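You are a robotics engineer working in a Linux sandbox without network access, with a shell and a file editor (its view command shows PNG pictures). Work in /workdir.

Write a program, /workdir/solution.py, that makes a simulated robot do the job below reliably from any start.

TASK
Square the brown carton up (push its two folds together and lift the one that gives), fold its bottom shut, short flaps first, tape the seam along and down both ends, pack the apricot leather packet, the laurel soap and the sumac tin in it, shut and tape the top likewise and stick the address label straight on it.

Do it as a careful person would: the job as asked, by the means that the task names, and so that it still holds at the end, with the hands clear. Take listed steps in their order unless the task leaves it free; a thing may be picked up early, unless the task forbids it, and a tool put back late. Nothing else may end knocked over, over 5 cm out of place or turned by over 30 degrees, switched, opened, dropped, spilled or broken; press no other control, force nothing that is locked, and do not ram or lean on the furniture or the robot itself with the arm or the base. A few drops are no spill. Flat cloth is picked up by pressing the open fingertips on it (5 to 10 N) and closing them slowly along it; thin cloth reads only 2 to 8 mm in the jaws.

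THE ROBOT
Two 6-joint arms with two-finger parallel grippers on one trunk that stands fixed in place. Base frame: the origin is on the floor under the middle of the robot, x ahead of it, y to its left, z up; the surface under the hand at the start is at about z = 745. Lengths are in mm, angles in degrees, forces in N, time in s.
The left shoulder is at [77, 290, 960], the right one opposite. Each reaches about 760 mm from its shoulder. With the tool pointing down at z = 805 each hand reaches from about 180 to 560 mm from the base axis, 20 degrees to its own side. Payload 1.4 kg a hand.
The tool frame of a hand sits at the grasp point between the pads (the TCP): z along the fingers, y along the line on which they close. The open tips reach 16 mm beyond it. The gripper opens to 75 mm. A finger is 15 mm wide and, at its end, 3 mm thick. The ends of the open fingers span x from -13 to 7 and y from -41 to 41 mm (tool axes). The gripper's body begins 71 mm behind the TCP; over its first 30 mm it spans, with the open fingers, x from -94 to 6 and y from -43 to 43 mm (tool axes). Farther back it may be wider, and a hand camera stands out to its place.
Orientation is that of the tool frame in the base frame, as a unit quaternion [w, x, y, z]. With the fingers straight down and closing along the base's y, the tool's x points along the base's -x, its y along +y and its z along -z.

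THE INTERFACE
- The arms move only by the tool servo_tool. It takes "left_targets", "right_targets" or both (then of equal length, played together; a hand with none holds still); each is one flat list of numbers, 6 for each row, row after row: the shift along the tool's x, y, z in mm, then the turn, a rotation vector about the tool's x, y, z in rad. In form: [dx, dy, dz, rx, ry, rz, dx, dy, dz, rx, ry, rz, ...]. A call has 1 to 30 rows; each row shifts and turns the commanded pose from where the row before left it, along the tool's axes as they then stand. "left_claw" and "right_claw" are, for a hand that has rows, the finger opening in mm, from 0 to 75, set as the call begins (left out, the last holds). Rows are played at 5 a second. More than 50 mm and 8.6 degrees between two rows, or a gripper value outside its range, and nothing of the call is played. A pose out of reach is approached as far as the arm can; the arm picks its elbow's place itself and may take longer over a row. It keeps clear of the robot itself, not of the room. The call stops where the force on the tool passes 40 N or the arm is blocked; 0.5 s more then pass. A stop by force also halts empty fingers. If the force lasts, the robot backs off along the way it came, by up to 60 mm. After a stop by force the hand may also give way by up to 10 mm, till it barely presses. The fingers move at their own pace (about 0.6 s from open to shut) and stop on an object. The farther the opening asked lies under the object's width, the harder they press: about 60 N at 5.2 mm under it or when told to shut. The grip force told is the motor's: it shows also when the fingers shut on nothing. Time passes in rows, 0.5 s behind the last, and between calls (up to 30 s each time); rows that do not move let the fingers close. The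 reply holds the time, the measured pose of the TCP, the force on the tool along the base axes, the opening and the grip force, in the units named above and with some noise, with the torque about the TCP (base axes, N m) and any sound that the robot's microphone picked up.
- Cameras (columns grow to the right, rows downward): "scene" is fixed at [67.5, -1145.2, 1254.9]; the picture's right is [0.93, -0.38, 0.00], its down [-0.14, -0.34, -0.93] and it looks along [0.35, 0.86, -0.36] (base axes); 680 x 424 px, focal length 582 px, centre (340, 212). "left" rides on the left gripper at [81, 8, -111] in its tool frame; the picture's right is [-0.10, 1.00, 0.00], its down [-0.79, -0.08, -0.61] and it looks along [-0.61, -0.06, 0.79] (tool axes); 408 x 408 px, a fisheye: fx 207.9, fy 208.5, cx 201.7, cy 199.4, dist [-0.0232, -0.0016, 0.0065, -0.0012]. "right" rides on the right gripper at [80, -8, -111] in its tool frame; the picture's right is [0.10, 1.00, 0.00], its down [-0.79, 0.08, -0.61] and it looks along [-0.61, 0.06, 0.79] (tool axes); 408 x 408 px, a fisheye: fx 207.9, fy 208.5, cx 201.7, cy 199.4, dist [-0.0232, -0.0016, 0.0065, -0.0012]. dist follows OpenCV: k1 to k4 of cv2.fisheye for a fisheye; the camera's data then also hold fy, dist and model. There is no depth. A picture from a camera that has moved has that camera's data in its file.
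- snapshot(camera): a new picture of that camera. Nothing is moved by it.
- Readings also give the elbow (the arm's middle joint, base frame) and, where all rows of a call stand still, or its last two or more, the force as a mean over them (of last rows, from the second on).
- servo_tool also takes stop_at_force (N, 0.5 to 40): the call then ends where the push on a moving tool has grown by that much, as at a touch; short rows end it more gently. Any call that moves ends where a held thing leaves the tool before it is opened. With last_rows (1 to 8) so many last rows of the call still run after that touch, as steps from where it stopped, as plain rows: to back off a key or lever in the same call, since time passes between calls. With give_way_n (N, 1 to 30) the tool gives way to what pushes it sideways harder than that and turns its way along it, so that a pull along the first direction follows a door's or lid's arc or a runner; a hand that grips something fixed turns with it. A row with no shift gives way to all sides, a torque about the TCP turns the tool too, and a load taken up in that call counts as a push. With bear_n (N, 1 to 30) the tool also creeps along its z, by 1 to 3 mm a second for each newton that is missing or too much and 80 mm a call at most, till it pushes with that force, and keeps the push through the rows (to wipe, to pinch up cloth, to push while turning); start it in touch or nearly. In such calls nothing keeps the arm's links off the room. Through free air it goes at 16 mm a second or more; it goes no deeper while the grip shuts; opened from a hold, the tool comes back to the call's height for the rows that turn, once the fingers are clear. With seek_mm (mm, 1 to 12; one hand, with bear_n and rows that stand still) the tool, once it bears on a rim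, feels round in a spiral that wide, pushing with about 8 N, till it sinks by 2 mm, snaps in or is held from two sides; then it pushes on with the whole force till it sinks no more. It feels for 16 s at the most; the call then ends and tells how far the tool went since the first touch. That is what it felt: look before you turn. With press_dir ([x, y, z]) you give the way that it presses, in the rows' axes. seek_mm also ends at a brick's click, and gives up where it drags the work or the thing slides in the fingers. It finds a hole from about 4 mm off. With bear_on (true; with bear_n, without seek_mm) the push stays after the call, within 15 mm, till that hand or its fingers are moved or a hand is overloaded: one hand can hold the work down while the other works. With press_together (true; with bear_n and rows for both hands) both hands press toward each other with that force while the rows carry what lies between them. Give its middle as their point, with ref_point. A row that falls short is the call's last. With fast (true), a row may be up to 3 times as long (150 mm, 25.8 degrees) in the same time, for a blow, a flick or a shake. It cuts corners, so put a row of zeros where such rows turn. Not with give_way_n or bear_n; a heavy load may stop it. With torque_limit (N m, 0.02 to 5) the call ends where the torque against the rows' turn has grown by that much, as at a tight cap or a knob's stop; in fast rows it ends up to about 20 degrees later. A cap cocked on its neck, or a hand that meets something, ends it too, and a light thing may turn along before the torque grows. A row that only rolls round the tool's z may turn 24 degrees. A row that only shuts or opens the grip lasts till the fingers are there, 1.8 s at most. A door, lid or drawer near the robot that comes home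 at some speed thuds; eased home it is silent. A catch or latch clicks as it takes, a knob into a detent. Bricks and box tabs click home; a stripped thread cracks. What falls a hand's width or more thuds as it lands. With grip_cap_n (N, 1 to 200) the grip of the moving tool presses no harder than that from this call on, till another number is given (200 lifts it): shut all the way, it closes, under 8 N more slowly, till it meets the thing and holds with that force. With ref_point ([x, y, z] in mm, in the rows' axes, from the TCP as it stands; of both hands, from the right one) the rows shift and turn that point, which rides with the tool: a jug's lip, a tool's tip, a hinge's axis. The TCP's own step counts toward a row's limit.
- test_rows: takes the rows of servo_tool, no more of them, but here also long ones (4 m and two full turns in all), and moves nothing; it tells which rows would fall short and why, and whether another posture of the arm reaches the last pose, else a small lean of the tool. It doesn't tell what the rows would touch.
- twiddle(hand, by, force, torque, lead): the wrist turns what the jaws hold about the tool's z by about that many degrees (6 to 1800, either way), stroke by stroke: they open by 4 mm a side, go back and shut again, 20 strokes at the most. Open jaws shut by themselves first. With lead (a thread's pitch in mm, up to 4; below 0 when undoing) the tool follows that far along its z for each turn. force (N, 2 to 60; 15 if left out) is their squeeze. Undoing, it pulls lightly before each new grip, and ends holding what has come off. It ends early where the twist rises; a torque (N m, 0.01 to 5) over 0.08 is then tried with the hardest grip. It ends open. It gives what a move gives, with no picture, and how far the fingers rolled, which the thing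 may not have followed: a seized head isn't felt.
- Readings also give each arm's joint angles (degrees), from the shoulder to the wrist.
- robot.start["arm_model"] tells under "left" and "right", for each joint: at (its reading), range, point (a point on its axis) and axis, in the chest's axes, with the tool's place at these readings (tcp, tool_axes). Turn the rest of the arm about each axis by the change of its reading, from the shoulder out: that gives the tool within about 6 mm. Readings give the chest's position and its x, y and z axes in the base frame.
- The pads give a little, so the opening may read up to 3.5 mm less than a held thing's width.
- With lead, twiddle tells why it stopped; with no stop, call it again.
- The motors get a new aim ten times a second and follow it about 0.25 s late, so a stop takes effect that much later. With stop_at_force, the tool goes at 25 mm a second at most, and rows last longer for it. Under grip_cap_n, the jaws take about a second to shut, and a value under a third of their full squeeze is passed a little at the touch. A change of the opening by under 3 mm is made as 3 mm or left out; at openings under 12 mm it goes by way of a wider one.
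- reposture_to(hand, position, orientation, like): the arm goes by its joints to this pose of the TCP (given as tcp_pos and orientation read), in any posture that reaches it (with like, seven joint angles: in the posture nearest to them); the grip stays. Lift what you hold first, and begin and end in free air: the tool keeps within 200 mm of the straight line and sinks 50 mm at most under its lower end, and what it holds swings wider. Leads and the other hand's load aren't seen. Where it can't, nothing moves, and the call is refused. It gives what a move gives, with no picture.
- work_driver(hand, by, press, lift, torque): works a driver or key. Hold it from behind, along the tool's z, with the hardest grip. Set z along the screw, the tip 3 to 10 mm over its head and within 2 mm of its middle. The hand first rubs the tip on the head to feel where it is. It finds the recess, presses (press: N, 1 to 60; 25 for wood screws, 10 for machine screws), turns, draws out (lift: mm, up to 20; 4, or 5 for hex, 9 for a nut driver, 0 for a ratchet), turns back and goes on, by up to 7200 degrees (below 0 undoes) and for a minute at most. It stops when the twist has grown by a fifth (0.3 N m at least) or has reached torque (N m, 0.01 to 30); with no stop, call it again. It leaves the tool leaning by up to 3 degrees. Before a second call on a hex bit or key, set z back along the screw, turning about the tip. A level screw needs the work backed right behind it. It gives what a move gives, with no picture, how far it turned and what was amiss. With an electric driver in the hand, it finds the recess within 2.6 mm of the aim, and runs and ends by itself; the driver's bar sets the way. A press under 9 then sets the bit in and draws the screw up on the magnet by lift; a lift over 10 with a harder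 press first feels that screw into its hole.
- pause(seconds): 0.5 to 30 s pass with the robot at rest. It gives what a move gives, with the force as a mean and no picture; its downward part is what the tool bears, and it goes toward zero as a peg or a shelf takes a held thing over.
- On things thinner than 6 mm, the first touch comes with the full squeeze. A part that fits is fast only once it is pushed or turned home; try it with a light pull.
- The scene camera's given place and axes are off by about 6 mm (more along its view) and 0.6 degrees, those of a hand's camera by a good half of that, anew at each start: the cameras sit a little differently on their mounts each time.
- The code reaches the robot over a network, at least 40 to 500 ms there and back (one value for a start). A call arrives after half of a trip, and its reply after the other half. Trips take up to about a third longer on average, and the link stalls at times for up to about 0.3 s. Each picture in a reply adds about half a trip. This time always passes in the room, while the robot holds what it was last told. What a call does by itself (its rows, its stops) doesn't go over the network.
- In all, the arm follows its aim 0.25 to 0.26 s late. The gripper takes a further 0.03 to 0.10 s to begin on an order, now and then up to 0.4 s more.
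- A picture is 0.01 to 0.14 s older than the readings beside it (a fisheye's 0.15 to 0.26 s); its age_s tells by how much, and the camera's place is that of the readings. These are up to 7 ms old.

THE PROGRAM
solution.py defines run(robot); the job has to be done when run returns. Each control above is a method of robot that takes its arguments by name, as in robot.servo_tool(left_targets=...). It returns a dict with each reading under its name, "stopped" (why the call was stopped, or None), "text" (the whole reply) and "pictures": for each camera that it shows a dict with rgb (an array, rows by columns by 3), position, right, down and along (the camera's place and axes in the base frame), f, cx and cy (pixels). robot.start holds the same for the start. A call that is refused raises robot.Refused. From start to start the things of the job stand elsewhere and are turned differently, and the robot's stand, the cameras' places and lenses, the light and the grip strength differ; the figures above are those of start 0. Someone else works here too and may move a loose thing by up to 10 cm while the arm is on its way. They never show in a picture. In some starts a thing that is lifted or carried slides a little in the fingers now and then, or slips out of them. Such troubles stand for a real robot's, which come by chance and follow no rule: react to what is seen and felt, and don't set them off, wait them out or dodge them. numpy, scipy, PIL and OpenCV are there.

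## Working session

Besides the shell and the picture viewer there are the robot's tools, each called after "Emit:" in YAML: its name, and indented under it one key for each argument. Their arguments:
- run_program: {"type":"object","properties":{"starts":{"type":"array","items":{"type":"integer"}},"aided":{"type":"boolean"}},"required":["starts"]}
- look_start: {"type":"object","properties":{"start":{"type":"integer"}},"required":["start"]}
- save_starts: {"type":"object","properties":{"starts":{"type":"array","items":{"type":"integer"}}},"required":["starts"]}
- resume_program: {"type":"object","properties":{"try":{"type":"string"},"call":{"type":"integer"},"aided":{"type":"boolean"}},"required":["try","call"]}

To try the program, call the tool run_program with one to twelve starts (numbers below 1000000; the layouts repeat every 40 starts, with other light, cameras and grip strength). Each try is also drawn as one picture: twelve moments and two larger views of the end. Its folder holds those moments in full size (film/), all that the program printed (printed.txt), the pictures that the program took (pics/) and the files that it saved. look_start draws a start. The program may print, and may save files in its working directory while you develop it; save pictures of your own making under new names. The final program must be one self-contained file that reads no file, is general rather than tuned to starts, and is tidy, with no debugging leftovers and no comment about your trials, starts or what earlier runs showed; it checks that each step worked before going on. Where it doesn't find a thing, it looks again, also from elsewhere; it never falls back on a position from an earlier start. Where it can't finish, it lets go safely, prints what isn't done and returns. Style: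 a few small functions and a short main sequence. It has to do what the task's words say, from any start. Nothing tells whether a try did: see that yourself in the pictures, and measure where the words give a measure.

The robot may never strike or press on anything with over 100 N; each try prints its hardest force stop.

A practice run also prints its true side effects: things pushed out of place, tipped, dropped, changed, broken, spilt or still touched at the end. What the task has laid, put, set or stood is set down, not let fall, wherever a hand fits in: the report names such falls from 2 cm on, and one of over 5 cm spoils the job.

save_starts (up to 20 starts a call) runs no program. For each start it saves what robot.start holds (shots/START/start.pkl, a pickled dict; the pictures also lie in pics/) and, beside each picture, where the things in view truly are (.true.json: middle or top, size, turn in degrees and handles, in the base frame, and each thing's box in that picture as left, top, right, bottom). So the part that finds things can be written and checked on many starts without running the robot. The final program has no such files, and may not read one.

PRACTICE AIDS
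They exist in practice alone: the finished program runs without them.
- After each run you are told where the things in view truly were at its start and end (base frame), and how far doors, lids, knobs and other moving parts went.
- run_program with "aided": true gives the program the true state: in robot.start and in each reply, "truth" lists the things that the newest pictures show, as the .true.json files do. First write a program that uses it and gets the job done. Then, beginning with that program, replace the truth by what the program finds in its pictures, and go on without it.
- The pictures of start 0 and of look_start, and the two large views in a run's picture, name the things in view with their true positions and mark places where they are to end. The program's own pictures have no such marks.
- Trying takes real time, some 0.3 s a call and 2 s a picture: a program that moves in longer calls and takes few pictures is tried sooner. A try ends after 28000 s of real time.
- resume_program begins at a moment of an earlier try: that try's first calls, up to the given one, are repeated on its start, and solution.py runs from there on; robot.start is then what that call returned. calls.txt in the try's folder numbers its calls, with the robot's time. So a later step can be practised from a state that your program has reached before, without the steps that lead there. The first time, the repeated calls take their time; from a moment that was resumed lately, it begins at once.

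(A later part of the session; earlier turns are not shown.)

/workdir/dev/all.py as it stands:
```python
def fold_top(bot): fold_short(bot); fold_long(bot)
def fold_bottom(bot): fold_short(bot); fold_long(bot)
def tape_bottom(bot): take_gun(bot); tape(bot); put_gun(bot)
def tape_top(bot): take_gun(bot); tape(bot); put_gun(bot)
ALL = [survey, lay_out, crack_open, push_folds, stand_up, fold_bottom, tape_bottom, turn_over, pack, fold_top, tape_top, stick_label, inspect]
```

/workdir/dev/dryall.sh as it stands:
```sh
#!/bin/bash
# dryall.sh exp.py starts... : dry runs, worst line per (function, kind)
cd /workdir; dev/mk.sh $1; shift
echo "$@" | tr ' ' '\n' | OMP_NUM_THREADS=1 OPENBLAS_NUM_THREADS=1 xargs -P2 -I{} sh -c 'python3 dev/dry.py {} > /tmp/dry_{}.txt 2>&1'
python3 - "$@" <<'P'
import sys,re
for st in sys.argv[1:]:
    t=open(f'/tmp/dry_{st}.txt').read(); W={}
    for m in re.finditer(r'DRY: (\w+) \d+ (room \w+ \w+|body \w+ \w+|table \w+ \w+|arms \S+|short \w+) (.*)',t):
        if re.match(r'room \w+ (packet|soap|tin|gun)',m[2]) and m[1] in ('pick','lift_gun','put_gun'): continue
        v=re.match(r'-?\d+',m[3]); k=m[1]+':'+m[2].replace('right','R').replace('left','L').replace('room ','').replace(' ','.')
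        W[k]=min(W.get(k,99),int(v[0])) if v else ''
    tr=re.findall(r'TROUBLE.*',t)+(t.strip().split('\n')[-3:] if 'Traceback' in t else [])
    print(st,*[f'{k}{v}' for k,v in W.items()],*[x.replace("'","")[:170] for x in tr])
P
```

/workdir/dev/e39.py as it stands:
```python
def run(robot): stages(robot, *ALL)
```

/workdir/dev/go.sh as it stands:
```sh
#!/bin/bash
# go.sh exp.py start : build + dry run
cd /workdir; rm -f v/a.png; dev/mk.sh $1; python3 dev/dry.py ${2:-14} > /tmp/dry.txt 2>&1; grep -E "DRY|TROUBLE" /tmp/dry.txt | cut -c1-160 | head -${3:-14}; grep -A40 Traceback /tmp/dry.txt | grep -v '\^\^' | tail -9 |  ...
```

```bash
cd /workdir; cat >> dev/devkit.py <<'E'
import builtins
_LOG = []
def print(*a, **k):
    if os.getcwd() == '/tmp': return builtins.print(*a, **k)
    if not _LOG: _LOG.append(open('dev.txt', 'w'))
    builtins.print(*a, **k, file=_LOG[0], flush=True)
    if a and str(a[0]).startswith('TROUBLE'): builtins.print(*a)
E
dev/go.sh dev/e39.py 14 40 | grep -vE "room (left|right) (packet|soap|tin|gun)"
```

```text
built
```

Emit:
run_program:
  starts: [0,2,4,5,6,14,16,18,19,23,27,31]
  aided: true

```text
start 0: the program ran to its end; ended at 344 s after 189 calls; force stops 2, the hardest at 47 N; side effects: none; picture: runs/078_start0/film.png
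truly, at the start (base frame, mm): apricot leather packet middle [465.0, 384.0, 760.0], turned -177.0 degrees; brown carton inside top [351.0, -27.0, 823.0], turned -79.0 degrees; laurel soap middle [343.0, -368.0, 766.0], turned -74.0 degrees; sumac tin middle [440.0, -346.0, 763.0], turned -78.0 degrees; address label middle [473.0, 246.0, 825.0], turned -177.0 degrees; brown carton back bottom flap middle [337.0, -183.0, 756.0], turned to 0.0 degrees (shut 90.0, open 0.0); brown carton right bottom flap middle [348.0, -216.0, 749.0], turned to -0.0 degrees (shut 90.0, open 0.0); brown carton left bottom flap middle [305.0, 0.0, 753.0], turned to 0.0 degrees (shut 90.0, open 0.0); brown carton left wall middle [393.0, 17.0, 753.0], turned to 2.0 degrees (shut 90.0, open 0.0); brown carton back wall middle [429.0, -164.0, 756.0], turned to 178.0 degrees (shut 90.0, open 0.0); label feeder middle [475.0, 213.0, 787.0], turned -177.0 degrees; brown carton front bottom flap middle [308.0, -36.0, 747.0], turned to 0.0 degrees (shut 90.0, open 0.0); brown carton right wall middle [436.0, -199.0, 749.0], turned to 2.0 degrees (shut 90.0, open 0.0); brown carton left top flap middle [481.0, 35.0, 753.0], turned to 0.0 degrees (shut 90.0, open 0.0); brown carton back top flap middle [521.0, -146.0, 756.0], turned to 0.0 degrees (shut 90.0, open 0.0); brown carton right top flap middle [524.0, -181.0, 749.0], turned to -0.0 degrees (shut 90.0, open 0.0)
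truly, at the end (base frame, mm): brown carton middle [428.0, -73.0, 755.0], turned -66.0 degrees; apricot leather packet middle [465.0, 384.0, 760.0], turned -177.0 degrees; brown carton inside top [382.0, -87.0, 833.0], turned -66.0 degrees; laurel soap middle [343.0, -368.0, 766.0], turned -74.0 degrees; sumac tin middle [440.0, -346.0, 763.0], turned -78.0 degrees; address label middle [473.0, 246.0, 825.0], turned -177.0 degrees; brown carton left bottom flap middle [331.0, -76.0, 762.0], turned to 0.2 degrees (shut 90.0, open 0.0); brown carton front bottom flap middle [342.0, -111.0, 758.0], turned to 0.2 degrees (shut 90.0, open 0.0); brown carton right bottom flap middle [420.0, -278.0, 773.0], turned to 1.3 degrees (shut 90.0, open 0.0); brown carton back bottom flap middle [402.0, -247.0, 777.0], turned to -1.0 degrees (shut 90.0, open 0.0); red tape gun middle [431.0, -480.0, 779.0], turned 12.0 degrees; tape gun tray middle [424.0, -436.0, 751.0], turned -78.0 degrees; brown carton left wall middle [414.0, -40.0, 760.0], turned to 2.0 degrees (shut 90.0, open 0.0); brown carton right wall middle [502.0, -242.0, 770.0], turned to 2.0 degrees (shut 90.0, open 0.0); brown carton back wall middle [488.0, -209.0, 774.0], turned to 178.0 degrees (shut 90.0, open 0.0); brown carton left top flap middle [496.0, -4.0, 758.0], turned to -1.0 degrees (shut 90.0, open 0.0)
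truly, parts that move: brown carton back bottom flap turns from 90 (shut) to 0 (open) degrees: 0 at the start, -1 to 0 on the way, -1 at the end; brown carton right bottom flap turns from 90 (shut) to 0 (open) degrees: -0 at the start, -0 to 1.3 on the way, 1.3 at the end; brown carton left bottom flap turns from 90 (shut) to 0 (open) degrees: 0 at the start, 0 to 0.2 on the way, 0.2 at the end; brown carton left wall turns from 90 (shut) to 0 (open) degrees: 2 at the start, 2 to 2.1 on the way, 2 at the end; brown carton back wall turns from 90 (shut) to 0 (open) degrees: 178 at the start, 177.9 to 178 on the way, 178 at the end; brown carton front bottom flap turns from 90 (shut) to 0 (open) degrees: 0 at the start, 0 to 0.2 on the way, 0.2 at the end; brown carton right wall turns from 90 (shut) to 0 (open) degrees: 2 at the start, 2 to 2.1 on the way, 2 at the end; brown carton left top flap turns from 90 (shut) to 0 (open) degrees: 0 at the start, -1.1 to 0 on the way, -1 at the end
TROUBLE the near flap is not between the fingers ['fold_bottom', 'fold_short', 'hold_flap']

start 2: the program ran to its end; ended at 705 s after 286 calls; force stops 1, the hardest at 40 N; side effects: parcel back bottom is still touched; parcel front bottom is still touched; parcel gun is still touched; picture: runs/078_start2/film.png
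truly, at the start (base frame, mm): apricot leather packet middle [303.0, 278.0, 760.0], turned -106.0 degrees; brown carton inside top [369.0, -52.0, 823.0], turned -91.0 degrees; laurel soap middle [296.0, -395.0, 766.0], turned -81.0 degrees; sumac tin middle [396.0, -386.0, 763.0], turned -85.0 degrees; address label middle [436.0, 240.0, 825.0], turned -106.0 degrees; brown carton back bottom flap middle [321.0, -201.0, 756.0], turned to 0.0 degrees (shut 90.0, open 0.0); brown carton right bottom flap middle [324.0, -236.0, 749.0], turned to -0.0 degrees (shut 90.0, open 0.0); brown carton front bottom flap middle [324.0, -51.0, 747.0], turned to 0.0 degrees (shut 90.0, open 0.0); brown carton left bottom flap middle [329.0, -16.0, 753.0], turned to 0.0 degrees (shut 90.0, open 0.0); brown carton back wall middle [415.0, -203.0, 756.0], turned to 178.0 degrees (shut 90.0, open 0.0); brown carton right wall middle [414.0, -239.0, 749.0], turned to 2.0 degrees (shut 90.0, open 0.0); brown carton left wall middle [419.0, -18.0, 753.0], turned to 2.0 degrees (shut 90.0, open 0.0); brown carton back top flap middle [508.0, -206.0, 756.0], turned to 0.0 degrees (shut 90.0, open 0.0); label tray middle [395.0, 252.0, 751.0], turned -106.0 degrees; brown carton right top flap middle [504.0, -241.0, 749.0], turned to -0.0 degrees (shut 90.0, open 0.0); label feeder middle [468.0, 231.0, 787.0], turned -106.0 degrees
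truly, at the end (base frame, mm): brown carton middle [383.0, -155.0, 876.0], turned 16.0 degrees; apricot leather packet middle [303.0, 278.0, 760.0], turned -106.0 degrees; brown carton inside top [361.0, -81.0, 926.0], turned 16.0 degrees; laurel soap middle [296.0, -396.0, 766.0], turned -81.0 degrees; sumac tin middle [396.0, -386.0, 763.0], turned -85.0 degrees; address label middle [436.0, 240.0, 825.0], turned -106.0 degrees; brown carton back bottom flap middle [357.0, -42.0, 932.0], turned to 90.3 degrees (shut 90.0, open 0.0); brown carton right bottom flap middle [435.0, -58.0, 928.0], turned to 90.2 degrees (shut 90.0, open 0.0); brown carton front bottom flap middle [372.0, -118.0, 932.0], turned to 90.4 degrees (shut 90.0, open 0.0); red tape gun middle [173.0, -144.0, 1070.0], turned 18.0 degrees; brown carton back wall middle [346.0, -6.0, 876.0], turned to 92.6 degrees (shut 90.0, open 0.0); brown carton left bottom flap middle [294.0, -102.0, 925.0], turned to 95.5 degrees (shut 90.0, open 0.0); brown carton left wall middle [257.0, -111.0, 876.0], turned to 87.4 degrees (shut 90.0, open 0.0); brown carton back top flap middle [346.0, -6.0, 783.0], turned to 0.7 degrees (shut 90.0, open 0.0); brown carton front top flap middle [382.0, -154.0, 783.0], turned to 0.8 degrees (shut 90.0, open 0.0); brown carton left top flap middle [256.0, -111.0, 787.0], turned to -1.1 degrees (shut 90.0, open 0.0)
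truly, parts that move: brown carton back bottom flap turns from 90 (shut) to 0 (open) degrees: 0 at the start, -60.5 to 90.3 on the way, 90.3 at the end; brown carton right bottom flap turns from 90 (shut) to 0 (open) degrees: -0 at the start, -0.1 to 144.5 on the way, 90.2 at the end; brown carton front bottom flap turns from 90 (shut) to 0 (open) degrees: 0 at the start, 0 to 90.4 on the way, 90.4 at the end; brown carton left bottom flap turns from 90 (shut) to 0 (open) degrees: 0 at the start, 0 to 157.1 on the way, 95.5 at the end; brown carton back wall turns from 90 (shut) to 0 (open) degrees: 178 at the start, 45 to 178 on the way, 92.6 at the end; brown carton right wall turns from 90 (shut) to 0 (open) degrees: 2 at the start, 2 to 135 on the way, 87.4 at the end; brown carton left wall turns from 90 (shut) to 0 (open) degrees: 2 at the start, 2 to 135 on the way, 87.4 at the end; brown carton back top flap turns from 90 (shut) to 0 (open) degrees: 0 at the start, -2.4 to 2.3 on the way, 0.7 at the end
TROUBLE the tape gun is stuck ['tape_bottom', 'tape', 'tape_near_end', 'roll']

start 4: the program ran to its end; ended at 331 s after 145 calls; force stops 1, the hardest at 40 N; side effects: none; picture: runs/078_start4/film.png
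truly, at the start (base frame, mm): apricot leather packet middle [354.0, 259.0, 760.0], turned -79.0 degrees; brown carton inside top [401.0, -6.0, 823.0], turned -103.0 degrees; laurel soap middle [389.0, -330.0, 766.0], turned -92.0 degrees; sumac tin middle [488.0, -339.0, 763.0], turned -96.0 degrees; address label middle [490.0, 286.0, 825.0], turned -79.0 degrees; brown carton back bottom flap middle [325.0, -142.0, 756.0], turned to 0.0 degrees (shut 90.0, open 0.0); brown carton right bottom flap middle [321.0, -177.0, 749.0], turned to -0.0 degrees (shut 90.0, open 0.0); brown carton back wall middle [416.0, -163.0, 756.0], turned to 178.0 degrees (shut 90.0, open 0.0); brown carton left bottom flap middle [370.0, 38.0, 753.0], turned to 0.0 degrees (shut 90.0, open 0.0); brown carton right wall middle [408.0, -197.0, 749.0], turned to 2.0 degrees (shut 90.0, open 0.0); brown carton front bottom flap middle [358.0, 4.0, 747.0], turned to 0.0 degrees (shut 90.0, open 0.0); brown carton left wall middle [457.0, 18.0, 753.0], turned to 2.0 degrees (shut 90.0, open 0.0); label tray middle [448.0, 277.0, 751.0], turned -79.0 degrees; brown carton back top flap middle [508.0, -184.0, 756.0], turned to 0.0 degrees (shut 90.0, open 0.0); brown carton right top flap middle [496.0, -217.0, 749.0], turned to -0.0 degrees (shut 90.0, open 0.0); label feeder middle [522.0, 292.0, 787.0], turned -79.0 degrees
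truly, at the end (base frame, mm): brown carton middle [498.0, -115.0, 750.0], turned -88.0 degrees; apricot leather packet middle [354.0, 259.0, 760.0], turned -79.0 degrees; brown carton inside top [451.0, -116.0, 829.0], turned -88.0 degrees; laurel soap middle [389.0, -333.0, 766.0], turned -94.0 degrees; sumac tin middle [488.0, -339.0, 763.0], turned -96.0 degrees; address label middle [490.0, 286.0, 825.0], turned -79.0 degrees; brown carton back bottom flap middle [416.0, -257.0, 828.0], turned to -29.2 degrees (shut 90.0, open 0.0); brown carton right bottom flap middle [414.0, -297.0, 781.0], turned to 1.6 degrees (shut 90.0, open 0.0); brown carton left bottom flap middle [408.0, -77.0, 783.0], turned to 0.0 degrees (shut 90.0, open 0.0); red tape gun middle [439.0, -464.0, 779.0], turned -6.0 degrees; brown carton back wall middle [504.0, -255.0, 806.0], turned to 159.7 degrees (shut 90.0, open 0.0); tape gun tray middle [445.0, -420.0, 751.0], turned -96.0 degrees; brown carton right wall middle [504.0, -296.0, 776.0], turned to 20.3 degrees (shut 90.0, open 0.0); brown carton front bottom flap middle [404.0, -117.0, 754.0], turned to 0.4 degrees (shut 90.0, open 0.0); brown carton left wall middle [498.0, -74.0, 780.0], turned to 20.3 degrees (shut 90.0, open 0.0); brown carton back top flap middle [598.0, -253.0, 803.0], turned to 0.0 degrees (shut 90.0, open 0.0)
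truly, parts that move: brown carton back bottom flap turns from 90 (shut) to 0 (open) degrees: 0 at the start, -60.3 to 0.2 on the way, -29.2 at the end; brown carton right bottom flap turns from 90 (shut) to 0 (open) degrees: -0 at the start, -0.1 to 1.6 on the way, 1.6 at the end; brown carton back wall turns from 90 (shut) to 0 (open) degrees: 178 at the start, 120.8 to 178 on the way, 159.7 at the end; brown carton left bottom flap turns from 90 (shut) to 0 (open) degrees: 0 at the start, 0 to 0 on the way, 0 at the end; brown carton right wall turns from 90 (shut) to 0 (open) degrees: 2 at the start, 2 to 59.2 on the way, 20.3 at the end; brown carton front bottom flap turns from 90 (shut) to 0 (open) degrees: 0 at the start, 0 to 0.4 on the way, 0.4 at the end; brown carton left wall turns from 90 (shut) to 0 (open) degrees: 2 at the start, 2 to 59.2 on the way, 20.3 at the end; brown carton back top flap turns from 90 (shut) to 0 (open) degrees: 0 at the start, 0 to 0 on the way, 0 at the end
TROUBLE the near flap is not between the fingers ['fold_bottom', 'fold_short', 'hold_flap']

start 5: the program ran to its end; ended at 263 s after 144 calls; force stops 1, the hardest at 40 N; side effects: none; picture: runs/078_start5/film.png
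truly, at the start (base frame, mm): brown carton middle [450.0, -47.0, 747.0], turned -82.0 degrees; apricot leather packet middle [489.0, 293.0, 760.0], turned -98.0 degrees; brown carton inside top [400.0, -54.0, 823.0], turned -82.0 degrees; laurel soap middle [362.0, -362.0, 766.0], turned -88.0 degrees; sumac tin middle [462.0, -364.0, 763.0], turned -92.0 degrees; address label middle [625.0, 275.0, 825.0], turned -98.0 degrees; brown carton back bottom flap middle [377.0, -209.0, 756.0], turned to 0.0 degrees (shut 90.0, open 0.0); brown carton front bottom flap middle [357.0, -60.0, 747.0], turned to 0.0 degrees (shut 90.0, open 0.0); brown carton left bottom flap middle [356.0, -25.0, 753.0], turned to 0.0 degrees (shut 90.0, open 0.0); brown carton right bottom flap middle [386.0, -243.0, 749.0], turned to -0.0 degrees (shut 90.0, open 0.0); brown carton back wall middle [470.0, -196.0, 756.0], turned to 178.0 degrees (shut 90.0, open 0.0); brown carton left wall middle [445.0, -12.0, 753.0], turned to 2.0 degrees (shut 90.0, open 0.0); brown carton right wall middle [475.0, -231.0, 749.0], turned to 2.0 degrees (shut 90.0, open 0.0); balcony door left sash middle [589.0, 541.0, 1107.0], slid to 0.0 (shut 0.0, open 600.0); brown carton back top flap middle [563.0, -183.0, 756.0], turned to 0.0 degrees (shut 90.0, open 0.0); brown carton front top flap middle [542.0, -34.0, 747.0], turned to 0.0 degrees (shut 90.0, open 0.0)
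truly, at the end (base frame, mm): apricot leather packet middle [489.0, 293.0, 760.0], turned -98.0 degrees; brown carton inside top [416.0, -35.0, 823.0], turned -79.0 degrees; laurel soap middle [362.0, -362.0, 766.0], turned -88.0 degrees; sumac tin middle [462.0, -364.0, 763.0], turned -92.0 degrees; address label middle [625.0, 275.0, 825.0], turned -98.0 degrees; brown carton back bottom flap middle [403.0, -185.0, 803.0], turned to -27.2 degrees (shut 90.0, open 0.0); brown carton left bottom flap middle [369.0, -5.0, 768.0], turned to 0.2 degrees (shut 90.0, open 0.0); red tape gun middle [420.0, -492.0, 779.0], turned -2.0 degrees; brown carton front bottom flap middle [372.0, -43.0, 747.0], turned to 0.1 degrees (shut 90.0, open 0.0); tape gun tray middle [423.0, -448.0, 751.0], turned -92.0 degrees; brown carton right bottom flap middle [410.0, -222.0, 764.0], turned to -0.0 degrees (shut 90.0, open 0.0); brown carton left wall middle [457.0, 12.0, 768.0], turned to 13.5 degrees (shut 90.0, open 0.0); brown carton back wall middle [492.0, -169.0, 786.0], turned to 166.5 degrees (shut 90.0, open 0.0); brown carton right wall middle [499.0, -206.0, 764.0], turned to 13.5 degrees (shut 90.0, open 0.0); brown carton right top flap middle [587.0, -189.0, 765.0], turned to 0.7 degrees (shut 90.0, open 0.0); brown carton left top flap middle [546.0, 28.0, 769.0], turned to -0.8 degrees (shut 90.0, open 0.0)
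truly, parts that move: brown carton back bottom flap turns from 90 (shut) to 0 (open) degrees: 0 at the start, -59.1 to 0 on the way, -27.2 at the end; brown carton front bottom flap turns from 90 (shut) to 0 (open) degrees: 0 at the start, 0 to 0.2 on the way, 0.1 at the end; brown carton left bottom flap turns from 90 (shut) to 0 (open) degrees: 0 at the start, 0 to 0.2 on the way, 0.2 at the end; brown carton right bottom flap turns from 90 (shut) to 0 (open) degrees: -0 at the start, -0.1 to -0 on the way, -0 at the end; brown carton back wall turns from 90 (shut) to 0 (open) degrees: 178 at the start, 102.1 to 178 on the way, 166.5 at the end; brown carton left wall turns from 90 (shut) to 0 (open) degrees: 2 at the start, 2 to 77.9 on the way, 13.5 at the end; brown carton right wall turns from 90 (shut) to 0 (open) degrees: 2 at the start, 2 to 77.9 on the way, 13.5 at the end; balcony door left sash slides from 0 (shut) to 600 (open) mm: 0 at the start, 0 to 0 on the way, 0 at the end
TROUBLE the near flap is not between the fingers ['fold_bottom', 'fold_short', 'hold_flap']

start 6: the program ran to its end; ended at 246 s after 126 calls; force stops 1, the hardest at 40 N; side effects: none; picture: runs/078_start6/film.png
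truly, at the start (base frame, mm): apricot leather packet middle [455.0, 277.0, 760.0], turned -80.0 degrees; brown carton inside top [328.0, -54.0, 823.0], turned -107.0 degrees; laurel soap middle [295.0, -411.0, 766.0], turned -86.0 degrees; sumac tin middle [395.0, -409.0, 763.0], turned -90.0 degrees; address label middle [591.0, 300.0, 825.0], turned -80.0 degrees; brown carton back bottom flap middle [242.0, -185.0, 756.0], turned to 0.0 degrees (shut 90.0, open 0.0); brown carton back wall middle [332.0, -211.0, 756.0], turned to 178.0 degrees (shut 90.0, open 0.0); brown carton right bottom flap middle [236.0, -219.0, 749.0], turned to -0.0 degrees (shut 90.0, open 0.0); brown carton left bottom flap middle [299.0, -8.0, 753.0], turned to 0.0 degrees (shut 90.0, open 0.0); brown carton right wall middle [322.0, -245.0, 749.0], turned to 2.0 degrees (shut 90.0, open 0.0); brown carton front bottom flap middle [285.0, -41.0, 747.0], turned to 0.0 degrees (shut 90.0, open 0.0); brown carton back top flap middle [422.0, -238.0, 756.0], turned to 0.0 degrees (shut 90.0, open 0.0); brown carton left wall middle [385.0, -34.0, 753.0], turned to 2.0 degrees (shut 90.0, open 0.0); brown carton right top flap middle [408.0, -271.0, 749.0], turned to -0.0 degrees (shut 90.0, open 0.0); brown carton front top flap middle [465.0, -95.0, 747.0], turned to 0.0 degrees (shut 90.0, open 0.0); brown carton left top flap middle [472.0, -60.0, 753.0], turned to 0.0 degrees (shut 90.0, open 0.0)
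truly, at the end (base frame, mm): brown carton middle [480.0, -197.0, 747.0], turned -70.0 degrees; brown carton inside top [433.0, -214.0, 824.0], turned -70.0 degrees; laurel soap middle [295.0, -411.0, 766.0], turned -86.0 degrees; sumac tin middle [395.0, -414.0, 763.0], turned -93.0 degrees; address label middle [591.0, 300.0, 825.0], turned -80.0 degrees; brown carton back bottom flap middle [445.0, -361.0, 818.0], turned to -28.8 degrees (shut 90.0, open 0.0); brown carton left bottom flap middle [382.0, -191.0, 775.0], turned to 0.0 degrees (shut 90.0, open 0.0); brown carton front bottom flap middle [392.0, -229.0, 748.0], turned to 0.4 degrees (shut 90.0, open 0.0); brown carton back wall middle [529.0, -330.0, 799.0], turned to 161.3 degrees (shut 90.0, open 0.0); brown carton left wall middle [466.0, -160.0, 775.0], turned to 18.7 degrees (shut 90.0, open 0.0); brown carton right bottom flap middle [458.0, -398.0, 773.0], turned to 1.7 degrees (shut 90.0, open 0.0); brown carton right wall middle [542.0, -368.0, 771.0], turned to 18.7 degrees (shut 90.0, open 0.0); brown carton back top flap middle [617.0, -298.0, 799.0], turned to 0.0 degrees (shut 90.0, open 0.0); brown carton left top flap middle [551.0, -129.0, 774.0], turned to 0.0 degrees (shut 90.0, open 0.0); brown carton front top flap middle [568.0, -165.0, 747.0], turned to 0.5 degrees (shut 90.0, open 0.0); brown carton right top flap middle [627.0, -337.0, 771.0], turned to -0.0 degrees (shut 90.0, open 0.0)
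truly, parts that move: brown carton back bottom flap turns from 90 (shut) to 0 (open) degrees: 0 at the start, -61 to 0.2 on the way, -28.8 at the end; brown carton back wall turns from 90 (shut) to 0 (open) degrees: 178 at the start, 122.4 to 178 on the way, 161.3 at the end; brown carton right bottom flap turns from 90 (shut) to 0 (open) degrees: -0 at the start, -0 to 1.7 on the way, 1.7 at the end; brown carton left bottom flap turns from 90 (shut) to 0 (open) degrees: 0 at the start, 0 to 0 on the way, 0 at the end; brown carton right wall turns from 90 (shut) to 0 (open) degrees: 2 at the start, 2 to 57.6 on the way, 18.7 at the end; brown carton front bottom flap turns from 90 (shut) to 0 (open) degrees: 0 at the start, 0 to 0.4 on the way, 0.4 at the end; brown carton back top flap turns from 90 (shut) to 0 (open) degrees: 0 at the start, 0 to 0 on the way, 0 at the end; brown carton left wall turns from 90 (shut) to 0 (open) degrees: 2 at the start, 2 to 57.6 on the way, 18.7 at the end
TROUBLE the left hand cannot reach [ 407. -248.  973.] ['stand_up', 'move', 'solve']

start 14: the program ran to its end; ended at 324 s after 145 calls; force stops 1, the hardest at 43 N; side effects: none; picture: runs/078_start14/film.png
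truly, at the start (base frame, mm): apricot leather packet middle [402.0, 390.0, 760.0], turned -170.0 degrees; brown carton inside top [446.0, -24.0, 823.0], turned -90.0 degrees; laurel soap middle [360.0, -362.0, 766.0], turned -90.0 degrees; sumac tin middle [460.0, -366.0, 763.0], turned -94.0 degrees; address label middle [427.0, 255.0, 825.0], turned -170.0 degrees; brown carton back bottom flap middle [402.0, -174.0, 756.0], turned to 0.0 degrees (shut 90.0, open 0.0); brown carton right bottom flap middle [406.0, -209.0, 749.0], turned to -0.0 degrees (shut 90.0, open 0.0); brown carton left bottom flap middle [406.0, 11.0, 753.0], turned to 0.0 degrees (shut 90.0, open 0.0); label feeder middle [433.0, 222.0, 787.0], turned -170.0 degrees; brown carton front bottom flap middle [402.0, -24.0, 747.0], turned to 0.0 degrees (shut 90.0, open 0.0); brown carton back wall middle [496.0, -173.0, 756.0], turned to 178.0 degrees (shut 90.0, open 0.0); brown carton right wall middle [496.0, -209.0, 749.0], turned to 2.0 degrees (shut 90.0, open 0.0); brown carton left wall middle [495.0, 12.0, 753.0], turned to 2.0 degrees (shut 90.0, open 0.0); label tray middle [420.0, 297.0, 751.0], turned -170.0 degrees; brown carton back top flap middle [590.0, -173.0, 756.0], turned to 0.0 degrees (shut 90.0, open 0.0); brown carton right top flap middle [586.0, -208.0, 749.0], turned to -0.0 degrees (shut 90.0, open 0.0)
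truly, at the end (base frame, mm): brown carton middle [503.0, -160.0, 747.0], turned -74.0 degrees; apricot leather packet middle [402.0, 390.0, 760.0], turned -170.0 degrees; brown carton inside top [456.0, -173.0, 824.0], turned -74.0 degrees; laurel soap middle [360.0, -362.0, 766.0], turned -90.0 degrees; sumac tin middle [466.0, -390.0, 763.0], turned -95.0 degrees; address label middle [427.0, 255.0, 825.0], turned -170.0 degrees; brown carton back bottom flap middle [455.0, -319.0, 822.0], turned to -28.4 degrees (shut 90.0, open 0.0); brown carton right bottom flap middle [465.0, -358.0, 775.0], turned to 2.3 degrees (shut 90.0, open 0.0); brown carton left bottom flap middle [406.0, -145.0, 778.0], turned to 0.0 degrees (shut 90.0, open 0.0); brown carton back wall middle [541.0, -295.0, 804.0], turned to 159.4 degrees (shut 90.0, open 0.0); red tape gun middle [416.0, -493.0, 779.0], turned -4.0 degrees; tape gun tray middle [420.0, -449.0, 751.0], turned -94.0 degrees; brown carton right wall middle [552.0, -335.0, 774.0], turned to 20.6 degrees (shut 90.0, open 0.0); brown carton front bottom flap middle [413.0, -185.0, 748.0], turned to 0.1 degrees (shut 90.0, open 0.0); brown carton left wall middle [492.0, -121.0, 777.0], turned to 20.6 degrees (shut 90.0, open 0.0); brown carton back top flap middle [631.0, -270.0, 803.0], turned to 0.0 degrees (shut 90.0, open 0.0)
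truly, parts that move: brown carton back bottom flap turns from 90 (shut) to 0 (open) degrees: 0 at the start, -59.5 to 0.1 on the way, -28.4 at the end; brown carton right bottom flap turns from 90 (shut) to 0 (open) degrees: -0 at the start, -0.1 to 2.4 on the way, 2.3 at the end; brown carton left bottom flap turns from 90 (shut) to 0 (open) degrees: 0 at the start, 0 to 0 on the way, 0 at the end; brown carton front bottom flap turns from 90 (shut) to 0 (open) degrees: 0 at the start, 0 to 0.1 on the way, 0.1 at the end; brown carton back wall turns from 90 (shut) to 0 (open) degrees: 178 at the start, 124.7 to 178 on the way, 159.4 at the end; brown carton right wall turns from 90 (shut) to 0 (open) degrees: 2 at the start, 2 to 55.3 on the way, 20.6 at the end; brown carton left wall turns from 90 (shut) to 0 (open) degrees: 2 at the start, 2 to 55.3 on the way, 20.6 at the end; brown carton back top flap turns from 90 (shut) to 0 (open) degrees: 0 at the start, 0 to 0 on the way, 0 at the end
TROUBLE the near flap is not between the fingers ['fold_bottom', 'fold_short', 'hold_flap']

start 16: the program ran to its end; ended at 261 s after 143 calls; force stops 1, the hardest at 40 N; side effects: none; picture: runs/078_start16/film.png
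truly, at the start (base frame, mm): apricot leather packet middle [512.0, 205.0, 760.0], turned 25.0 degrees; brown carton inside top [447.0, -25.0, 823.0], turned -102.0 degrees; laurel soap middle [419.0, -349.0, 766.0], turned -99.0 degrees; sumac tin middle [517.0, -369.0, 763.0], turned -103.0 degrees; address label middle [454.0, 330.0, 825.0], turned 25.0 degrees; brown carton back bottom flap middle [372.0, -162.0, 756.0], turned to 0.0 degrees (shut 90.0, open 0.0); brown carton right bottom flap middle [368.0, -197.0, 749.0], turned to -0.0 degrees (shut 90.0, open 0.0); label feeder middle [440.0, 360.0, 787.0], turned 25.0 degrees; brown carton back wall middle [463.0, -182.0, 756.0], turned to 178.0 degrees (shut 90.0, open 0.0); brown carton right wall middle [456.0, -216.0, 749.0], turned to 2.0 degrees (shut 90.0, open 0.0); brown carton front bottom flap middle [404.0, -15.0, 747.0], turned to 0.0 degrees (shut 90.0, open 0.0); brown carton left bottom flap middle [415.0, 18.0, 753.0], turned to 0.0 degrees (shut 90.0, open 0.0); balcony door left sash middle [589.0, 541.0, 1107.0], slid to 0.0 (shut 0.0, open 600.0); label tray middle [472.0, 291.0, 751.0], turned 25.0 degrees; brown carton left wall middle [503.0, -1.0, 753.0], turned to 2.0 degrees (shut 90.0, open 0.0); brown carton back top flap middle [555.0, -202.0, 756.0], turned to 0.0 degrees (shut 90.0, open 0.0)
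truly, at the end (base frame, mm): brown carton middle [490.0, -136.0, 751.0], turned -81.0 degrees; apricot leather packet middle [512.0, 205.0, 760.0], turned 25.0 degrees; brown carton inside top [444.0, -142.0, 830.0], turned -81.0 degrees; laurel soap middle [420.0, -357.0, 766.0], turned -94.0 degrees; sumac tin middle [517.0, -369.0, 763.0], turned -103.0 degrees; address label middle [454.0, 330.0, 825.0], turned 25.0 degrees; brown carton back bottom flap middle [426.0, -288.0, 829.0], turned to -27.5 degrees (shut 90.0, open 0.0); brown carton right bottom flap middle [430.0, -328.0, 783.0], turned to 2.4 degrees (shut 90.0, open 0.0); brown carton left bottom flap middle [396.0, -110.0, 784.0], turned to 0.4 degrees (shut 90.0, open 0.0); brown carton back wall middle [514.0, -274.0, 808.0], turned to 159.8 degrees (shut 90.0, open 0.0); red tape gun middle [452.0, -487.0, 779.0], turned -13.0 degrees; brown carton front bottom flap middle [398.0, -150.0, 755.0], turned to 0.1 degrees (shut 90.0, open 0.0); brown carton right wall middle [519.0, -315.0, 778.0], turned to 20.2 degrees (shut 90.0, open 0.0); tape gun tray middle [464.0, -444.0, 751.0], turned -103.0 degrees; brown carton left wall middle [485.0, -96.0, 780.0], turned to 20.2 degrees (shut 90.0, open 0.0); brown carton back top flap middle [607.0, -260.0, 804.0], turned to -0.1 degrees (shut 90.0, open 0.0)
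truly, parts that move: brown carton back bottom flap turns from 90 (shut) to 0 (open) degrees: 0 at the start, -59.9 to 0 on the way, -27.5 at the end; brown carton right bottom flap turns from 90 (shut) to 0 (open) degrees: -0 at the start, -0.1 to 2.7 on the way, 2.4 at the end; brown carton back wall turns from 90 (shut) to 0 (open) degrees: 178 at the start, 120.6 to 178 on the way, 159.8 at the end; brown carton right wall turns from 90 (shut) to 0 (open) degrees: 2 at the start, 2 to 59.4 on the way, 20.2 at the end; brown carton front bottom flap turns from 90 (shut) to 0 (open) degrees: 0 at the start, -0.1 to 0.1 on the way, 0.1 at the end; brown carton left bottom flap turns from 90 (shut) to 0 (open) degrees: 0 at the start, 0 to 1.1 on the way, 0.4 at the end; balcony door left sash slides from 0 (shut) to 600 (open) mm: 0 at the start, 0 to 0 on the way, 0 at the end; brown carton left wall turns from 90 (shut) to 0 (open) degrees: 2 at the start, 2 to 59.4 on the way, 20.2 at the end
TROUBLE the near flap is not between the fingers ['fold_bottom', 'fold_short', 'hold_flap']

start 18: the program ran to its end; ended at 292 s after 161 calls; force stops 1, the hardest at 46 N; side effects: none; picture: runs/078_start18/film.png
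truly, at the start (base frame, mm): apricot leather packet middle [364.0, 280.0, 760.0], turned -90.0 degrees; brown carton inside top [400.0, 2.0, 823.0], turned -90.0 degrees; laurel soap middle [399.0, -300.0, 766.0], turned -88.0 degrees; sumac tin middle [499.0, -301.0, 763.0], turned -92.0 degrees; address label middle [502.0, 279.0, 825.0], turned -90.0 degrees; brown carton back bottom flap middle [356.0, -148.0, 756.0], turned to 0.0 degrees (shut 90.0, open 0.0); brown carton left bottom flap middle [360.0, 37.0, 753.0], turned to 0.0 degrees (shut 90.0, open 0.0); brown carton right bottom flap middle [360.0, -183.0, 749.0], turned to -0.0 degrees (shut 90.0, open 0.0); brown carton front bottom flap middle [356.0, 2.0, 747.0], turned to 0.0 degrees (shut 90.0, open 0.0); brown carton back wall middle [450.0, -148.0, 756.0], turned to 178.0 degrees (shut 90.0, open 0.0); brown carton left wall middle [450.0, 37.0, 753.0], turned to 2.0 degrees (shut 90.0, open 0.0); label tray middle [459.0, 279.0, 751.0], turned -90.0 degrees; brown carton left top flap middle [540.0, 37.0, 753.0], turned to 0.0 degrees (shut 90.0, open 0.0); brown carton back top flap middle [544.0, -148.0, 756.0], turned to 0.0 degrees (shut 90.0, open 0.0); brown carton right top flap middle [540.0, -183.0, 749.0], turned to -0.0 degrees (shut 90.0, open 0.0); label feeder middle [535.0, 279.0, 787.0], turned -90.0 degrees
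truly, at the end (base frame, mm): brown carton middle [505.0, -88.0, 758.0], turned -66.0 degrees; apricot leather packet middle [364.0, 280.0, 760.0], turned -90.0 degrees; brown carton inside top [462.0, -103.0, 837.0], turned -66.0 degrees; laurel soap middle [399.0, -300.0, 766.0], turned -88.0 degrees; sumac tin middle [499.0, -301.0, 763.0], turned -92.0 degrees; address label middle [502.0, 279.0, 825.0], turned -90.0 degrees; brown carton back bottom flap middle [485.0, -258.0, 806.0], turned to -27.0 degrees (shut 90.0, open 0.0); brown carton left bottom flap middle [409.0, -91.0, 772.0], turned to 0.4 degrees (shut 90.0, open 0.0); red tape gun middle [459.0, -433.0, 779.0], turned -3.0 degrees; brown carton right bottom flap middle [498.0, -292.0, 780.0], turned to 1.3 degrees (shut 90.0, open 0.0); tape gun tray middle [461.0, -385.0, 751.0], turned -92.0 degrees; brown carton front bottom flap middle [419.0, -126.0, 763.0], turned to -0.2 degrees (shut 90.0, open 0.0); brown carton left wall middle [491.0, -55.0, 767.0], turned to 5.5 degrees (shut 90.0, open 0.0); brown carton back wall middle [566.0, -223.0, 784.0], turned to 174.5 degrees (shut 90.0, open 0.0); brown carton left top flap middle [573.0, -18.0, 763.0], turned to -1.1 degrees (shut 90.0, open 0.0); brown carton front top flap middle [591.0, -50.0, 753.0], turned to 1.2 degrees (shut 90.0, open 0.0)
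truly, parts that move: brown carton back bottom flap turns from 90 (shut) to 0 (open) degrees: 0 at the start, -60.1 to 0.5 on the way, -27 at the end; brown carton left bottom flap turns from 90 (shut) to 0 (open) degrees: 0 at the start, 0 to 0.6 on the way, 0.4 at the end; brown carton right bottom flap turns from 90 (shut) to 0 (open) degrees: -0 at the start, -0.1 to 1.6 on the way, 1.3 at the end; brown carton front bottom flap turns from 90 (shut) to 0 (open) degrees: 0 at the start, -0.2 to 0 on the way, -0.2 at the end; brown carton back wall turns from 90 (shut) to 0 (open) degrees: 178 at the start, 162.1 to 178 on the way, 174.5 at the end; brown carton left wall turns from 90 (shut) to 0 (open) degrees: 2 at the start, 2 to 17.9 on the way, 5.5 at the end; brown carton left top flap turns from 90 (shut) to 0 (open) degrees: 0 at the start, -1.2 to 0 on the way, -1.1 at the end; brown carton back top flap turns from 90 (shut) to 0 (open) degrees: 0 at the start, -0.1 to 0 on the way, -0.1 at the end
TROUBLE the near flap is not between the fingers ['fold_bottom', 'fold_short', 'hold_flap']

start 19: the program ran to its end; ended at 308 s after 144 calls; force stops 1, the hardest at 42 N; side effects: none; picture: runs/078_start19/film.png
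truly, at the start (base frame, mm): apricot leather packet middle [358.0, 205.0, 760.0], turned -5.0 degrees; brown carton inside top [354.0, -42.0, 823.0], turned -67.0 degrees; laurel soap middle [395.0, -375.0, 766.0], turned -85.0 degrees; sumac tin middle [495.0, -371.0, 763.0], turned -89.0 degrees; address label middle [370.0, 342.0, 825.0], turned -5.0 degrees; brown carton back bottom flap middle [373.0, -197.0, 756.0], turned to 0.0 degrees (shut 90.0, open 0.0); brown carton right bottom flap middle [391.0, -228.0, 749.0], turned to -0.0 degrees (shut 90.0, open 0.0); brown carton front bottom flap middle [313.0, -60.0, 747.0], turned to 0.0 degrees (shut 90.0, open 0.0); brown carton left wall middle [385.0, 10.0, 753.0], turned to 2.0 degrees (shut 90.0, open 0.0); brown carton left bottom flap middle [303.0, -26.0, 753.0], turned to 0.0 degrees (shut 90.0, open 0.0); brown carton back wall middle [459.0, -160.0, 756.0], turned to 178.0 degrees (shut 90.0, open 0.0); brown carton left top flap middle [468.0, 46.0, 753.0], turned to 0.0 degrees (shut 90.0, open 0.0); brown carton right wall middle [473.0, -192.0, 749.0], turned to 2.0 degrees (shut 90.0, open 0.0); label tray middle [366.0, 300.0, 751.0], turned -5.0 degrees; label feeder middle [373.0, 375.0, 787.0], turned -5.0 degrees; brown carton back top flap middle [545.0, -123.0, 756.0], turned to 0.0 degrees (shut 90.0, open 0.0)
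truly, at the end (base frame, mm): brown carton middle [473.0, -142.0, 750.0], turned -73.0 degrees; apricot leather packet middle [358.0, 205.0, 760.0], turned -5.0 degrees; brown carton inside top [429.0, -155.0, 829.0], turned -73.0 degrees; laurel soap middle [396.0, -379.0, 766.0], turned -87.0 degrees; sumac tin middle [495.0, -371.0, 763.0], turned -89.0 degrees; address label middle [370.0, 342.0, 825.0], turned -5.0 degrees; brown carton back bottom flap middle [432.0, -302.0, 826.0], turned to -28.7 degrees (shut 90.0, open 0.0); brown carton right bottom flap middle [440.0, -340.0, 781.0], turned to 2.9 degrees (shut 90.0, open 0.0); brown carton left bottom flap middle [377.0, -129.0, 782.0], turned to 0.5 degrees (shut 90.0, open 0.0); brown carton back wall middle [516.0, -277.0, 804.0], turned to 160.6 degrees (shut 90.0, open 0.0); brown carton right wall middle [527.0, -315.0, 775.0], turned to 19.4 degrees (shut 90.0, open 0.0); brown carton front bottom flap middle [383.0, -169.0, 754.0], turned to 0.0 degrees (shut 90.0, open 0.0); red tape gun middle [462.0, -502.0, 779.0], turned 1.0 degrees; tape gun tray middle [462.0, -457.0, 751.0], turned -89.0 degrees; brown carton left wall middle [463.0, -103.0, 779.0], turned to 19.4 degrees (shut 90.0, open 0.0); brown carton back top flap middle [606.0, -249.0, 800.0], turned to -0.1 degrees (shut 90.0, open 0.0)
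truly, parts that move: brown carton back bottom flap turns from 90 (shut) to 0 (open) degrees: 0 at the start, -60.1 to 0.1 on the way, -28.7 at the end; brown carton right bottom flap turns from 90 (shut) to 0 (open) degrees: -0 at the start, -0.1 to 3.1 on the way, 2.9 at the end; brown carton front bottom flap turns from 90 (shut) to 0 (open) degrees: 0 at the start, 0 to 0.1 on the way, 0 at the end; brown carton left wall turns from 90 (shut) to 0 (open) degrees: 2 at the start, 2 to 63.6 on the way, 19.4 at the end; brown carton left bottom flap turns from 90 (shut) to 0 (open) degrees: 0 at the start, 0 to 0.6 on the way, 0.5 at the end; brown carton back wall turns from 90 (shut) to 0 (open) degrees: 178 at the start, 116.4 to 178 on the way, 160.6 at the end; brown carton left top flap turns from 90 (shut) to 0 (open) degrees: 0 at the start, -1.3 to 0 on the way, -1.1 at the end; brown carton right wall turns from 90 (shut) to 0 (open) degrees: 2 at the start, 2 to 63.6 on the way, 19.4 at the end
TROUBLE the near flap is not between the fingers ['fold_bottom', 'fold_short', 'hold_flap']

start 23: the program ran to its end; ended at 304 s after 144 calls; force stops 0; side effects: none; picture: runs/078_start23/film.png
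truly, at the start (base frame, mm): apricot leather packet middle [514.0, 251.0, 760.0], turned 94.0 degrees; brown carton inside top [400.0, -35.0, 823.0], turned -118.0 degrees; laurel soap middle [350.0, -377.0, 766.0], turned -94.0 degrees; sumac tin middle [450.0, -388.0, 763.0], turned -98.0 degrees; address label middle [376.0, 242.0, 825.0], turned 94.0 degrees; brown carton back bottom flap middle [291.0, -148.0, 756.0], turned to 0.0 degrees (shut 90.0, open 0.0); brown carton right bottom flap middle [278.0, -181.0, 749.0], turned to -0.0 degrees (shut 90.0, open 0.0); brown carton back wall middle [374.0, -191.0, 756.0], turned to 178.0 degrees (shut 90.0, open 0.0); brown carton right wall middle [358.0, -223.0, 749.0], turned to 2.0 degrees (shut 90.0, open 0.0); brown carton left bottom flap middle [380.0, 14.0, 753.0], turned to 0.0 degrees (shut 90.0, open 0.0); brown carton front bottom flap middle [360.0, -15.0, 747.0], turned to 0.0 degrees (shut 90.0, open 0.0); label feeder middle [343.0, 240.0, 787.0], turned 94.0 degrees; brown carton back top flap middle [457.0, -235.0, 756.0], turned to 0.0 degrees (shut 90.0, open 0.0); brown carton right top flap middle [437.0, -264.0, 749.0], turned to -0.0 degrees (shut 90.0, open 0.0); brown carton left wall middle [460.0, -27.0, 753.0], turned to 2.0 degrees (shut 90.0, open 0.0); label tray middle [419.0, 245.0, 751.0], turned 94.0 degrees
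truly, at the end (base frame, mm): apricot leather packet middle [514.0, 251.0, 760.0], turned 94.0 degrees; brown carton inside top [402.0, -27.0, 823.0], turned -87.0 degrees; laurel soap middle [350.0, -377.0, 766.0], turned -94.0 degrees; sumac tin middle [450.0, -388.0, 763.0], turned -98.0 degrees; address label middle [376.0, 243.0, 825.0], turned 94.0 degrees; brown carton back bottom flap middle [370.0, -178.0, 774.0], turned to -28.0 degrees (shut 90.0, open 0.0); brown carton front bottom flap middle [358.0, -29.0, 747.0], turned to 0.7 degrees (shut 90.0, open 0.0); brown carton left bottom flap middle [360.0, 7.0, 754.0], turned to -1.0 degrees (shut 90.0, open 0.0); red tape gun middle [397.0, -512.0, 779.0], turned -8.0 degrees; tape gun tray middle [404.0, -468.0, 751.0], turned -98.0 degrees; brown carton right bottom flap middle [371.0, -213.0, 750.0], turned to 0.7 degrees (shut 90.0, open 0.0); brown carton left wall middle [450.0, 11.0, 753.0], turned to 2.0 degrees (shut 90.0, open 0.0); brown carton right wall middle [461.0, -209.0, 749.0], turned to 2.0 degrees (shut 90.0, open 0.0); brown carton back wall middle [459.0, -174.0, 756.0], turned to 178.0 degrees (shut 90.0, open 0.0); brown carton right top flap middle [551.0, -204.0, 750.0], turned to 0.7 degrees (shut 90.0, open 0.0); brown carton back top flap middle [553.0, -169.0, 756.0], turned to -0.4 degrees (shut 90.0, open 0.0)
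truly, parts that move: brown carton back bottom flap turns from 90 (shut) to 0 (open) degrees: 0 at the start, -61.1 to 0.1 on the way, -28 at the end; brown carton right bottom flap turns from 90 (shut) to 0 (open) degrees: -0 at the start, -0 to 0.8 on the way, 0.7 at the end; brown carton back wall turns from 90 (shut) to 0 (open) degrees: 178 at the start, 167.4 to 178 on the way, 178 at the end; brown carton right wall turns from 90 (shut) to 0 (open) degrees: 2 at the start, 2 to 12.6 on the way, 2 at the end; brown carton left bottom flap turns from 90 (shut) to 0 (open) degrees: 0 at the start, -1 to 0 on the way, -1 at the end; brown carton front bottom flap turns from 90 (shut) to 0 (open) degrees: 0 at the start, 0 to 0.7 on the way, 0.7 at the end; brown carton back top flap turns from 90 (shut) to 0 (open) degrees: 0 at the start, -0.4 to 0 on the way, -0.4 at the end; brown carton right top flap turns from 90 (shut) to 0 (open) degrees: -0 at the start, -0 to 0.7 on the way, 0.7 at the end
TROUBLE the near flap is not between the fingers ['fold_bottom', 'fold_short', 'hold_flap']

start 27: the program ran to its end; ended at 298 s after 160 calls; force stops 2, the hardest at 49 N; side effects: none; picture: runs/078_start27/film.png
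truly, at the start (base frame, mm): apricot leather packet middle [483.0, 296.0, 760.0], turned -88.0 degrees; brown carton inside top [342.0, 9.0, 823.0], turned -100.0 degrees; laurel soap middle [374.0, -347.0, 766.0], turned -79.0 degrees; sumac tin middle [473.0, -333.0, 763.0], turned -83.0 degrees; address label middle [620.0, 300.0, 825.0], turned -88.0 degrees; brown carton back bottom flap middle [274.0, -132.0, 756.0], turned to 0.0 degrees (shut 90.0, open 0.0); brown carton left bottom flap middle [308.0, 50.0, 753.0], turned to 0.0 degrees (shut 90.0, open 0.0); brown carton front bottom flap middle [299.0, 16.0, 747.0], turned to 0.0 degrees (shut 90.0, open 0.0); brown carton left wall middle [397.0, 35.0, 753.0], turned to 2.0 degrees (shut 90.0, open 0.0); brown carton back wall middle [366.0, -147.0, 756.0], turned to 178.0 degrees (shut 90.0, open 0.0); brown carton left top flap middle [486.0, 20.0, 753.0], turned to 0.0 degrees (shut 90.0, open 0.0); brown carton back top flap middle [459.0, -163.0, 756.0], turned to 0.0 degrees (shut 90.0, open 0.0); brown carton front top flap middle [484.0, -15.0, 747.0], turned to 0.0 degrees (shut 90.0, open 0.0); label tray middle [578.0, 299.0, 751.0], turned -88.0 degrees; label feeder middle [653.0, 301.0, 787.0], turned -88.0 degrees
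truly, at the end (base frame, mm): brown carton middle [440.0, -61.0, 747.0], turned -66.0 degrees; apricot leather packet middle [483.0, 296.0, 760.0], turned -88.0 degrees; brown carton inside top [395.0, -81.0, 823.0], turned -66.0 degrees; laurel soap middle [374.0, -347.0, 766.0], turned -79.0 degrees; sumac tin middle [473.0, -333.0, 763.0], turned -83.0 degrees; address label middle [620.0, 300.0, 825.0], turned -88.0 degrees; brown carton left bottom flap middle [342.0, -63.0, 768.0], turned to 0.0 degrees (shut 90.0, open 0.0); brown carton front bottom flap middle [354.0, -99.0, 747.0], turned to 0.5 degrees (shut 90.0, open 0.0); brown carton back bottom flap middle [417.0, -230.0, 804.0], turned to -27.7 degrees (shut 90.0, open 0.0); red tape gun middle [452.0, -466.0, 779.0], turned 7.0 degrees; brown carton left wall middle [425.0, -26.0, 768.0], turned to 13.8 degrees (shut 90.0, open 0.0); brown carton right bottom flap middle [432.0, -265.0, 765.0], turned to -0.1 degrees (shut 90.0, open 0.0); tape gun tray middle [449.0, -421.0, 751.0], turned -83.0 degrees; brown carton back wall middle [499.0, -194.0, 786.0], turned to 166.2 degrees (shut 90.0, open 0.0); brown carton left top flap middle [507.0, 10.0, 768.0], turned to 0.0 degrees (shut 90.0, open 0.0); brown carton front top flap middle [526.0, -22.0, 747.0], turned to 0.3 degrees (shut 90.0, open 0.0)
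truly, parts that move: brown carton back bottom flap turns from 90 (shut) to 0 (open) degrees: 0 at the start, -60.5 to 0 on the way, -27.7 at the end; brown carton left bottom flap turns from 90 (shut) to 0 (open) degrees: 0 at the start, 0 to 0 on the way, 0 at the end; brown carton front bottom flap turns from 90 (shut) to 0 (open) degrees: 0 at the start, 0 to 0.5 on the way, 0.5 at the end; brown carton left wall turns from 90 (shut) to 0 (open) degrees: 2 at the start, 2 to 50.4 on the way, 13.8 at the end; brown carton back wall turns from 90 (shut) to 0 (open) degrees: 178 at the start, 129.6 to 178 on the way, 166.2 at the end; brown carton left top flap turns from 90 (shut) to 0 (open) degrees: 0 at the start, 0 to 0 on the way, 0 at the end; brown carton back top flap turns from 90 (shut) to 0 (open) degrees: 0 at the start, 0 to 0 on the way, 0 at the end; brown carton front top flap turns from 90 (shut) to 0 (open) degrees: 0 at the start, 0 to 0.3 on the way, 0.3 at the end
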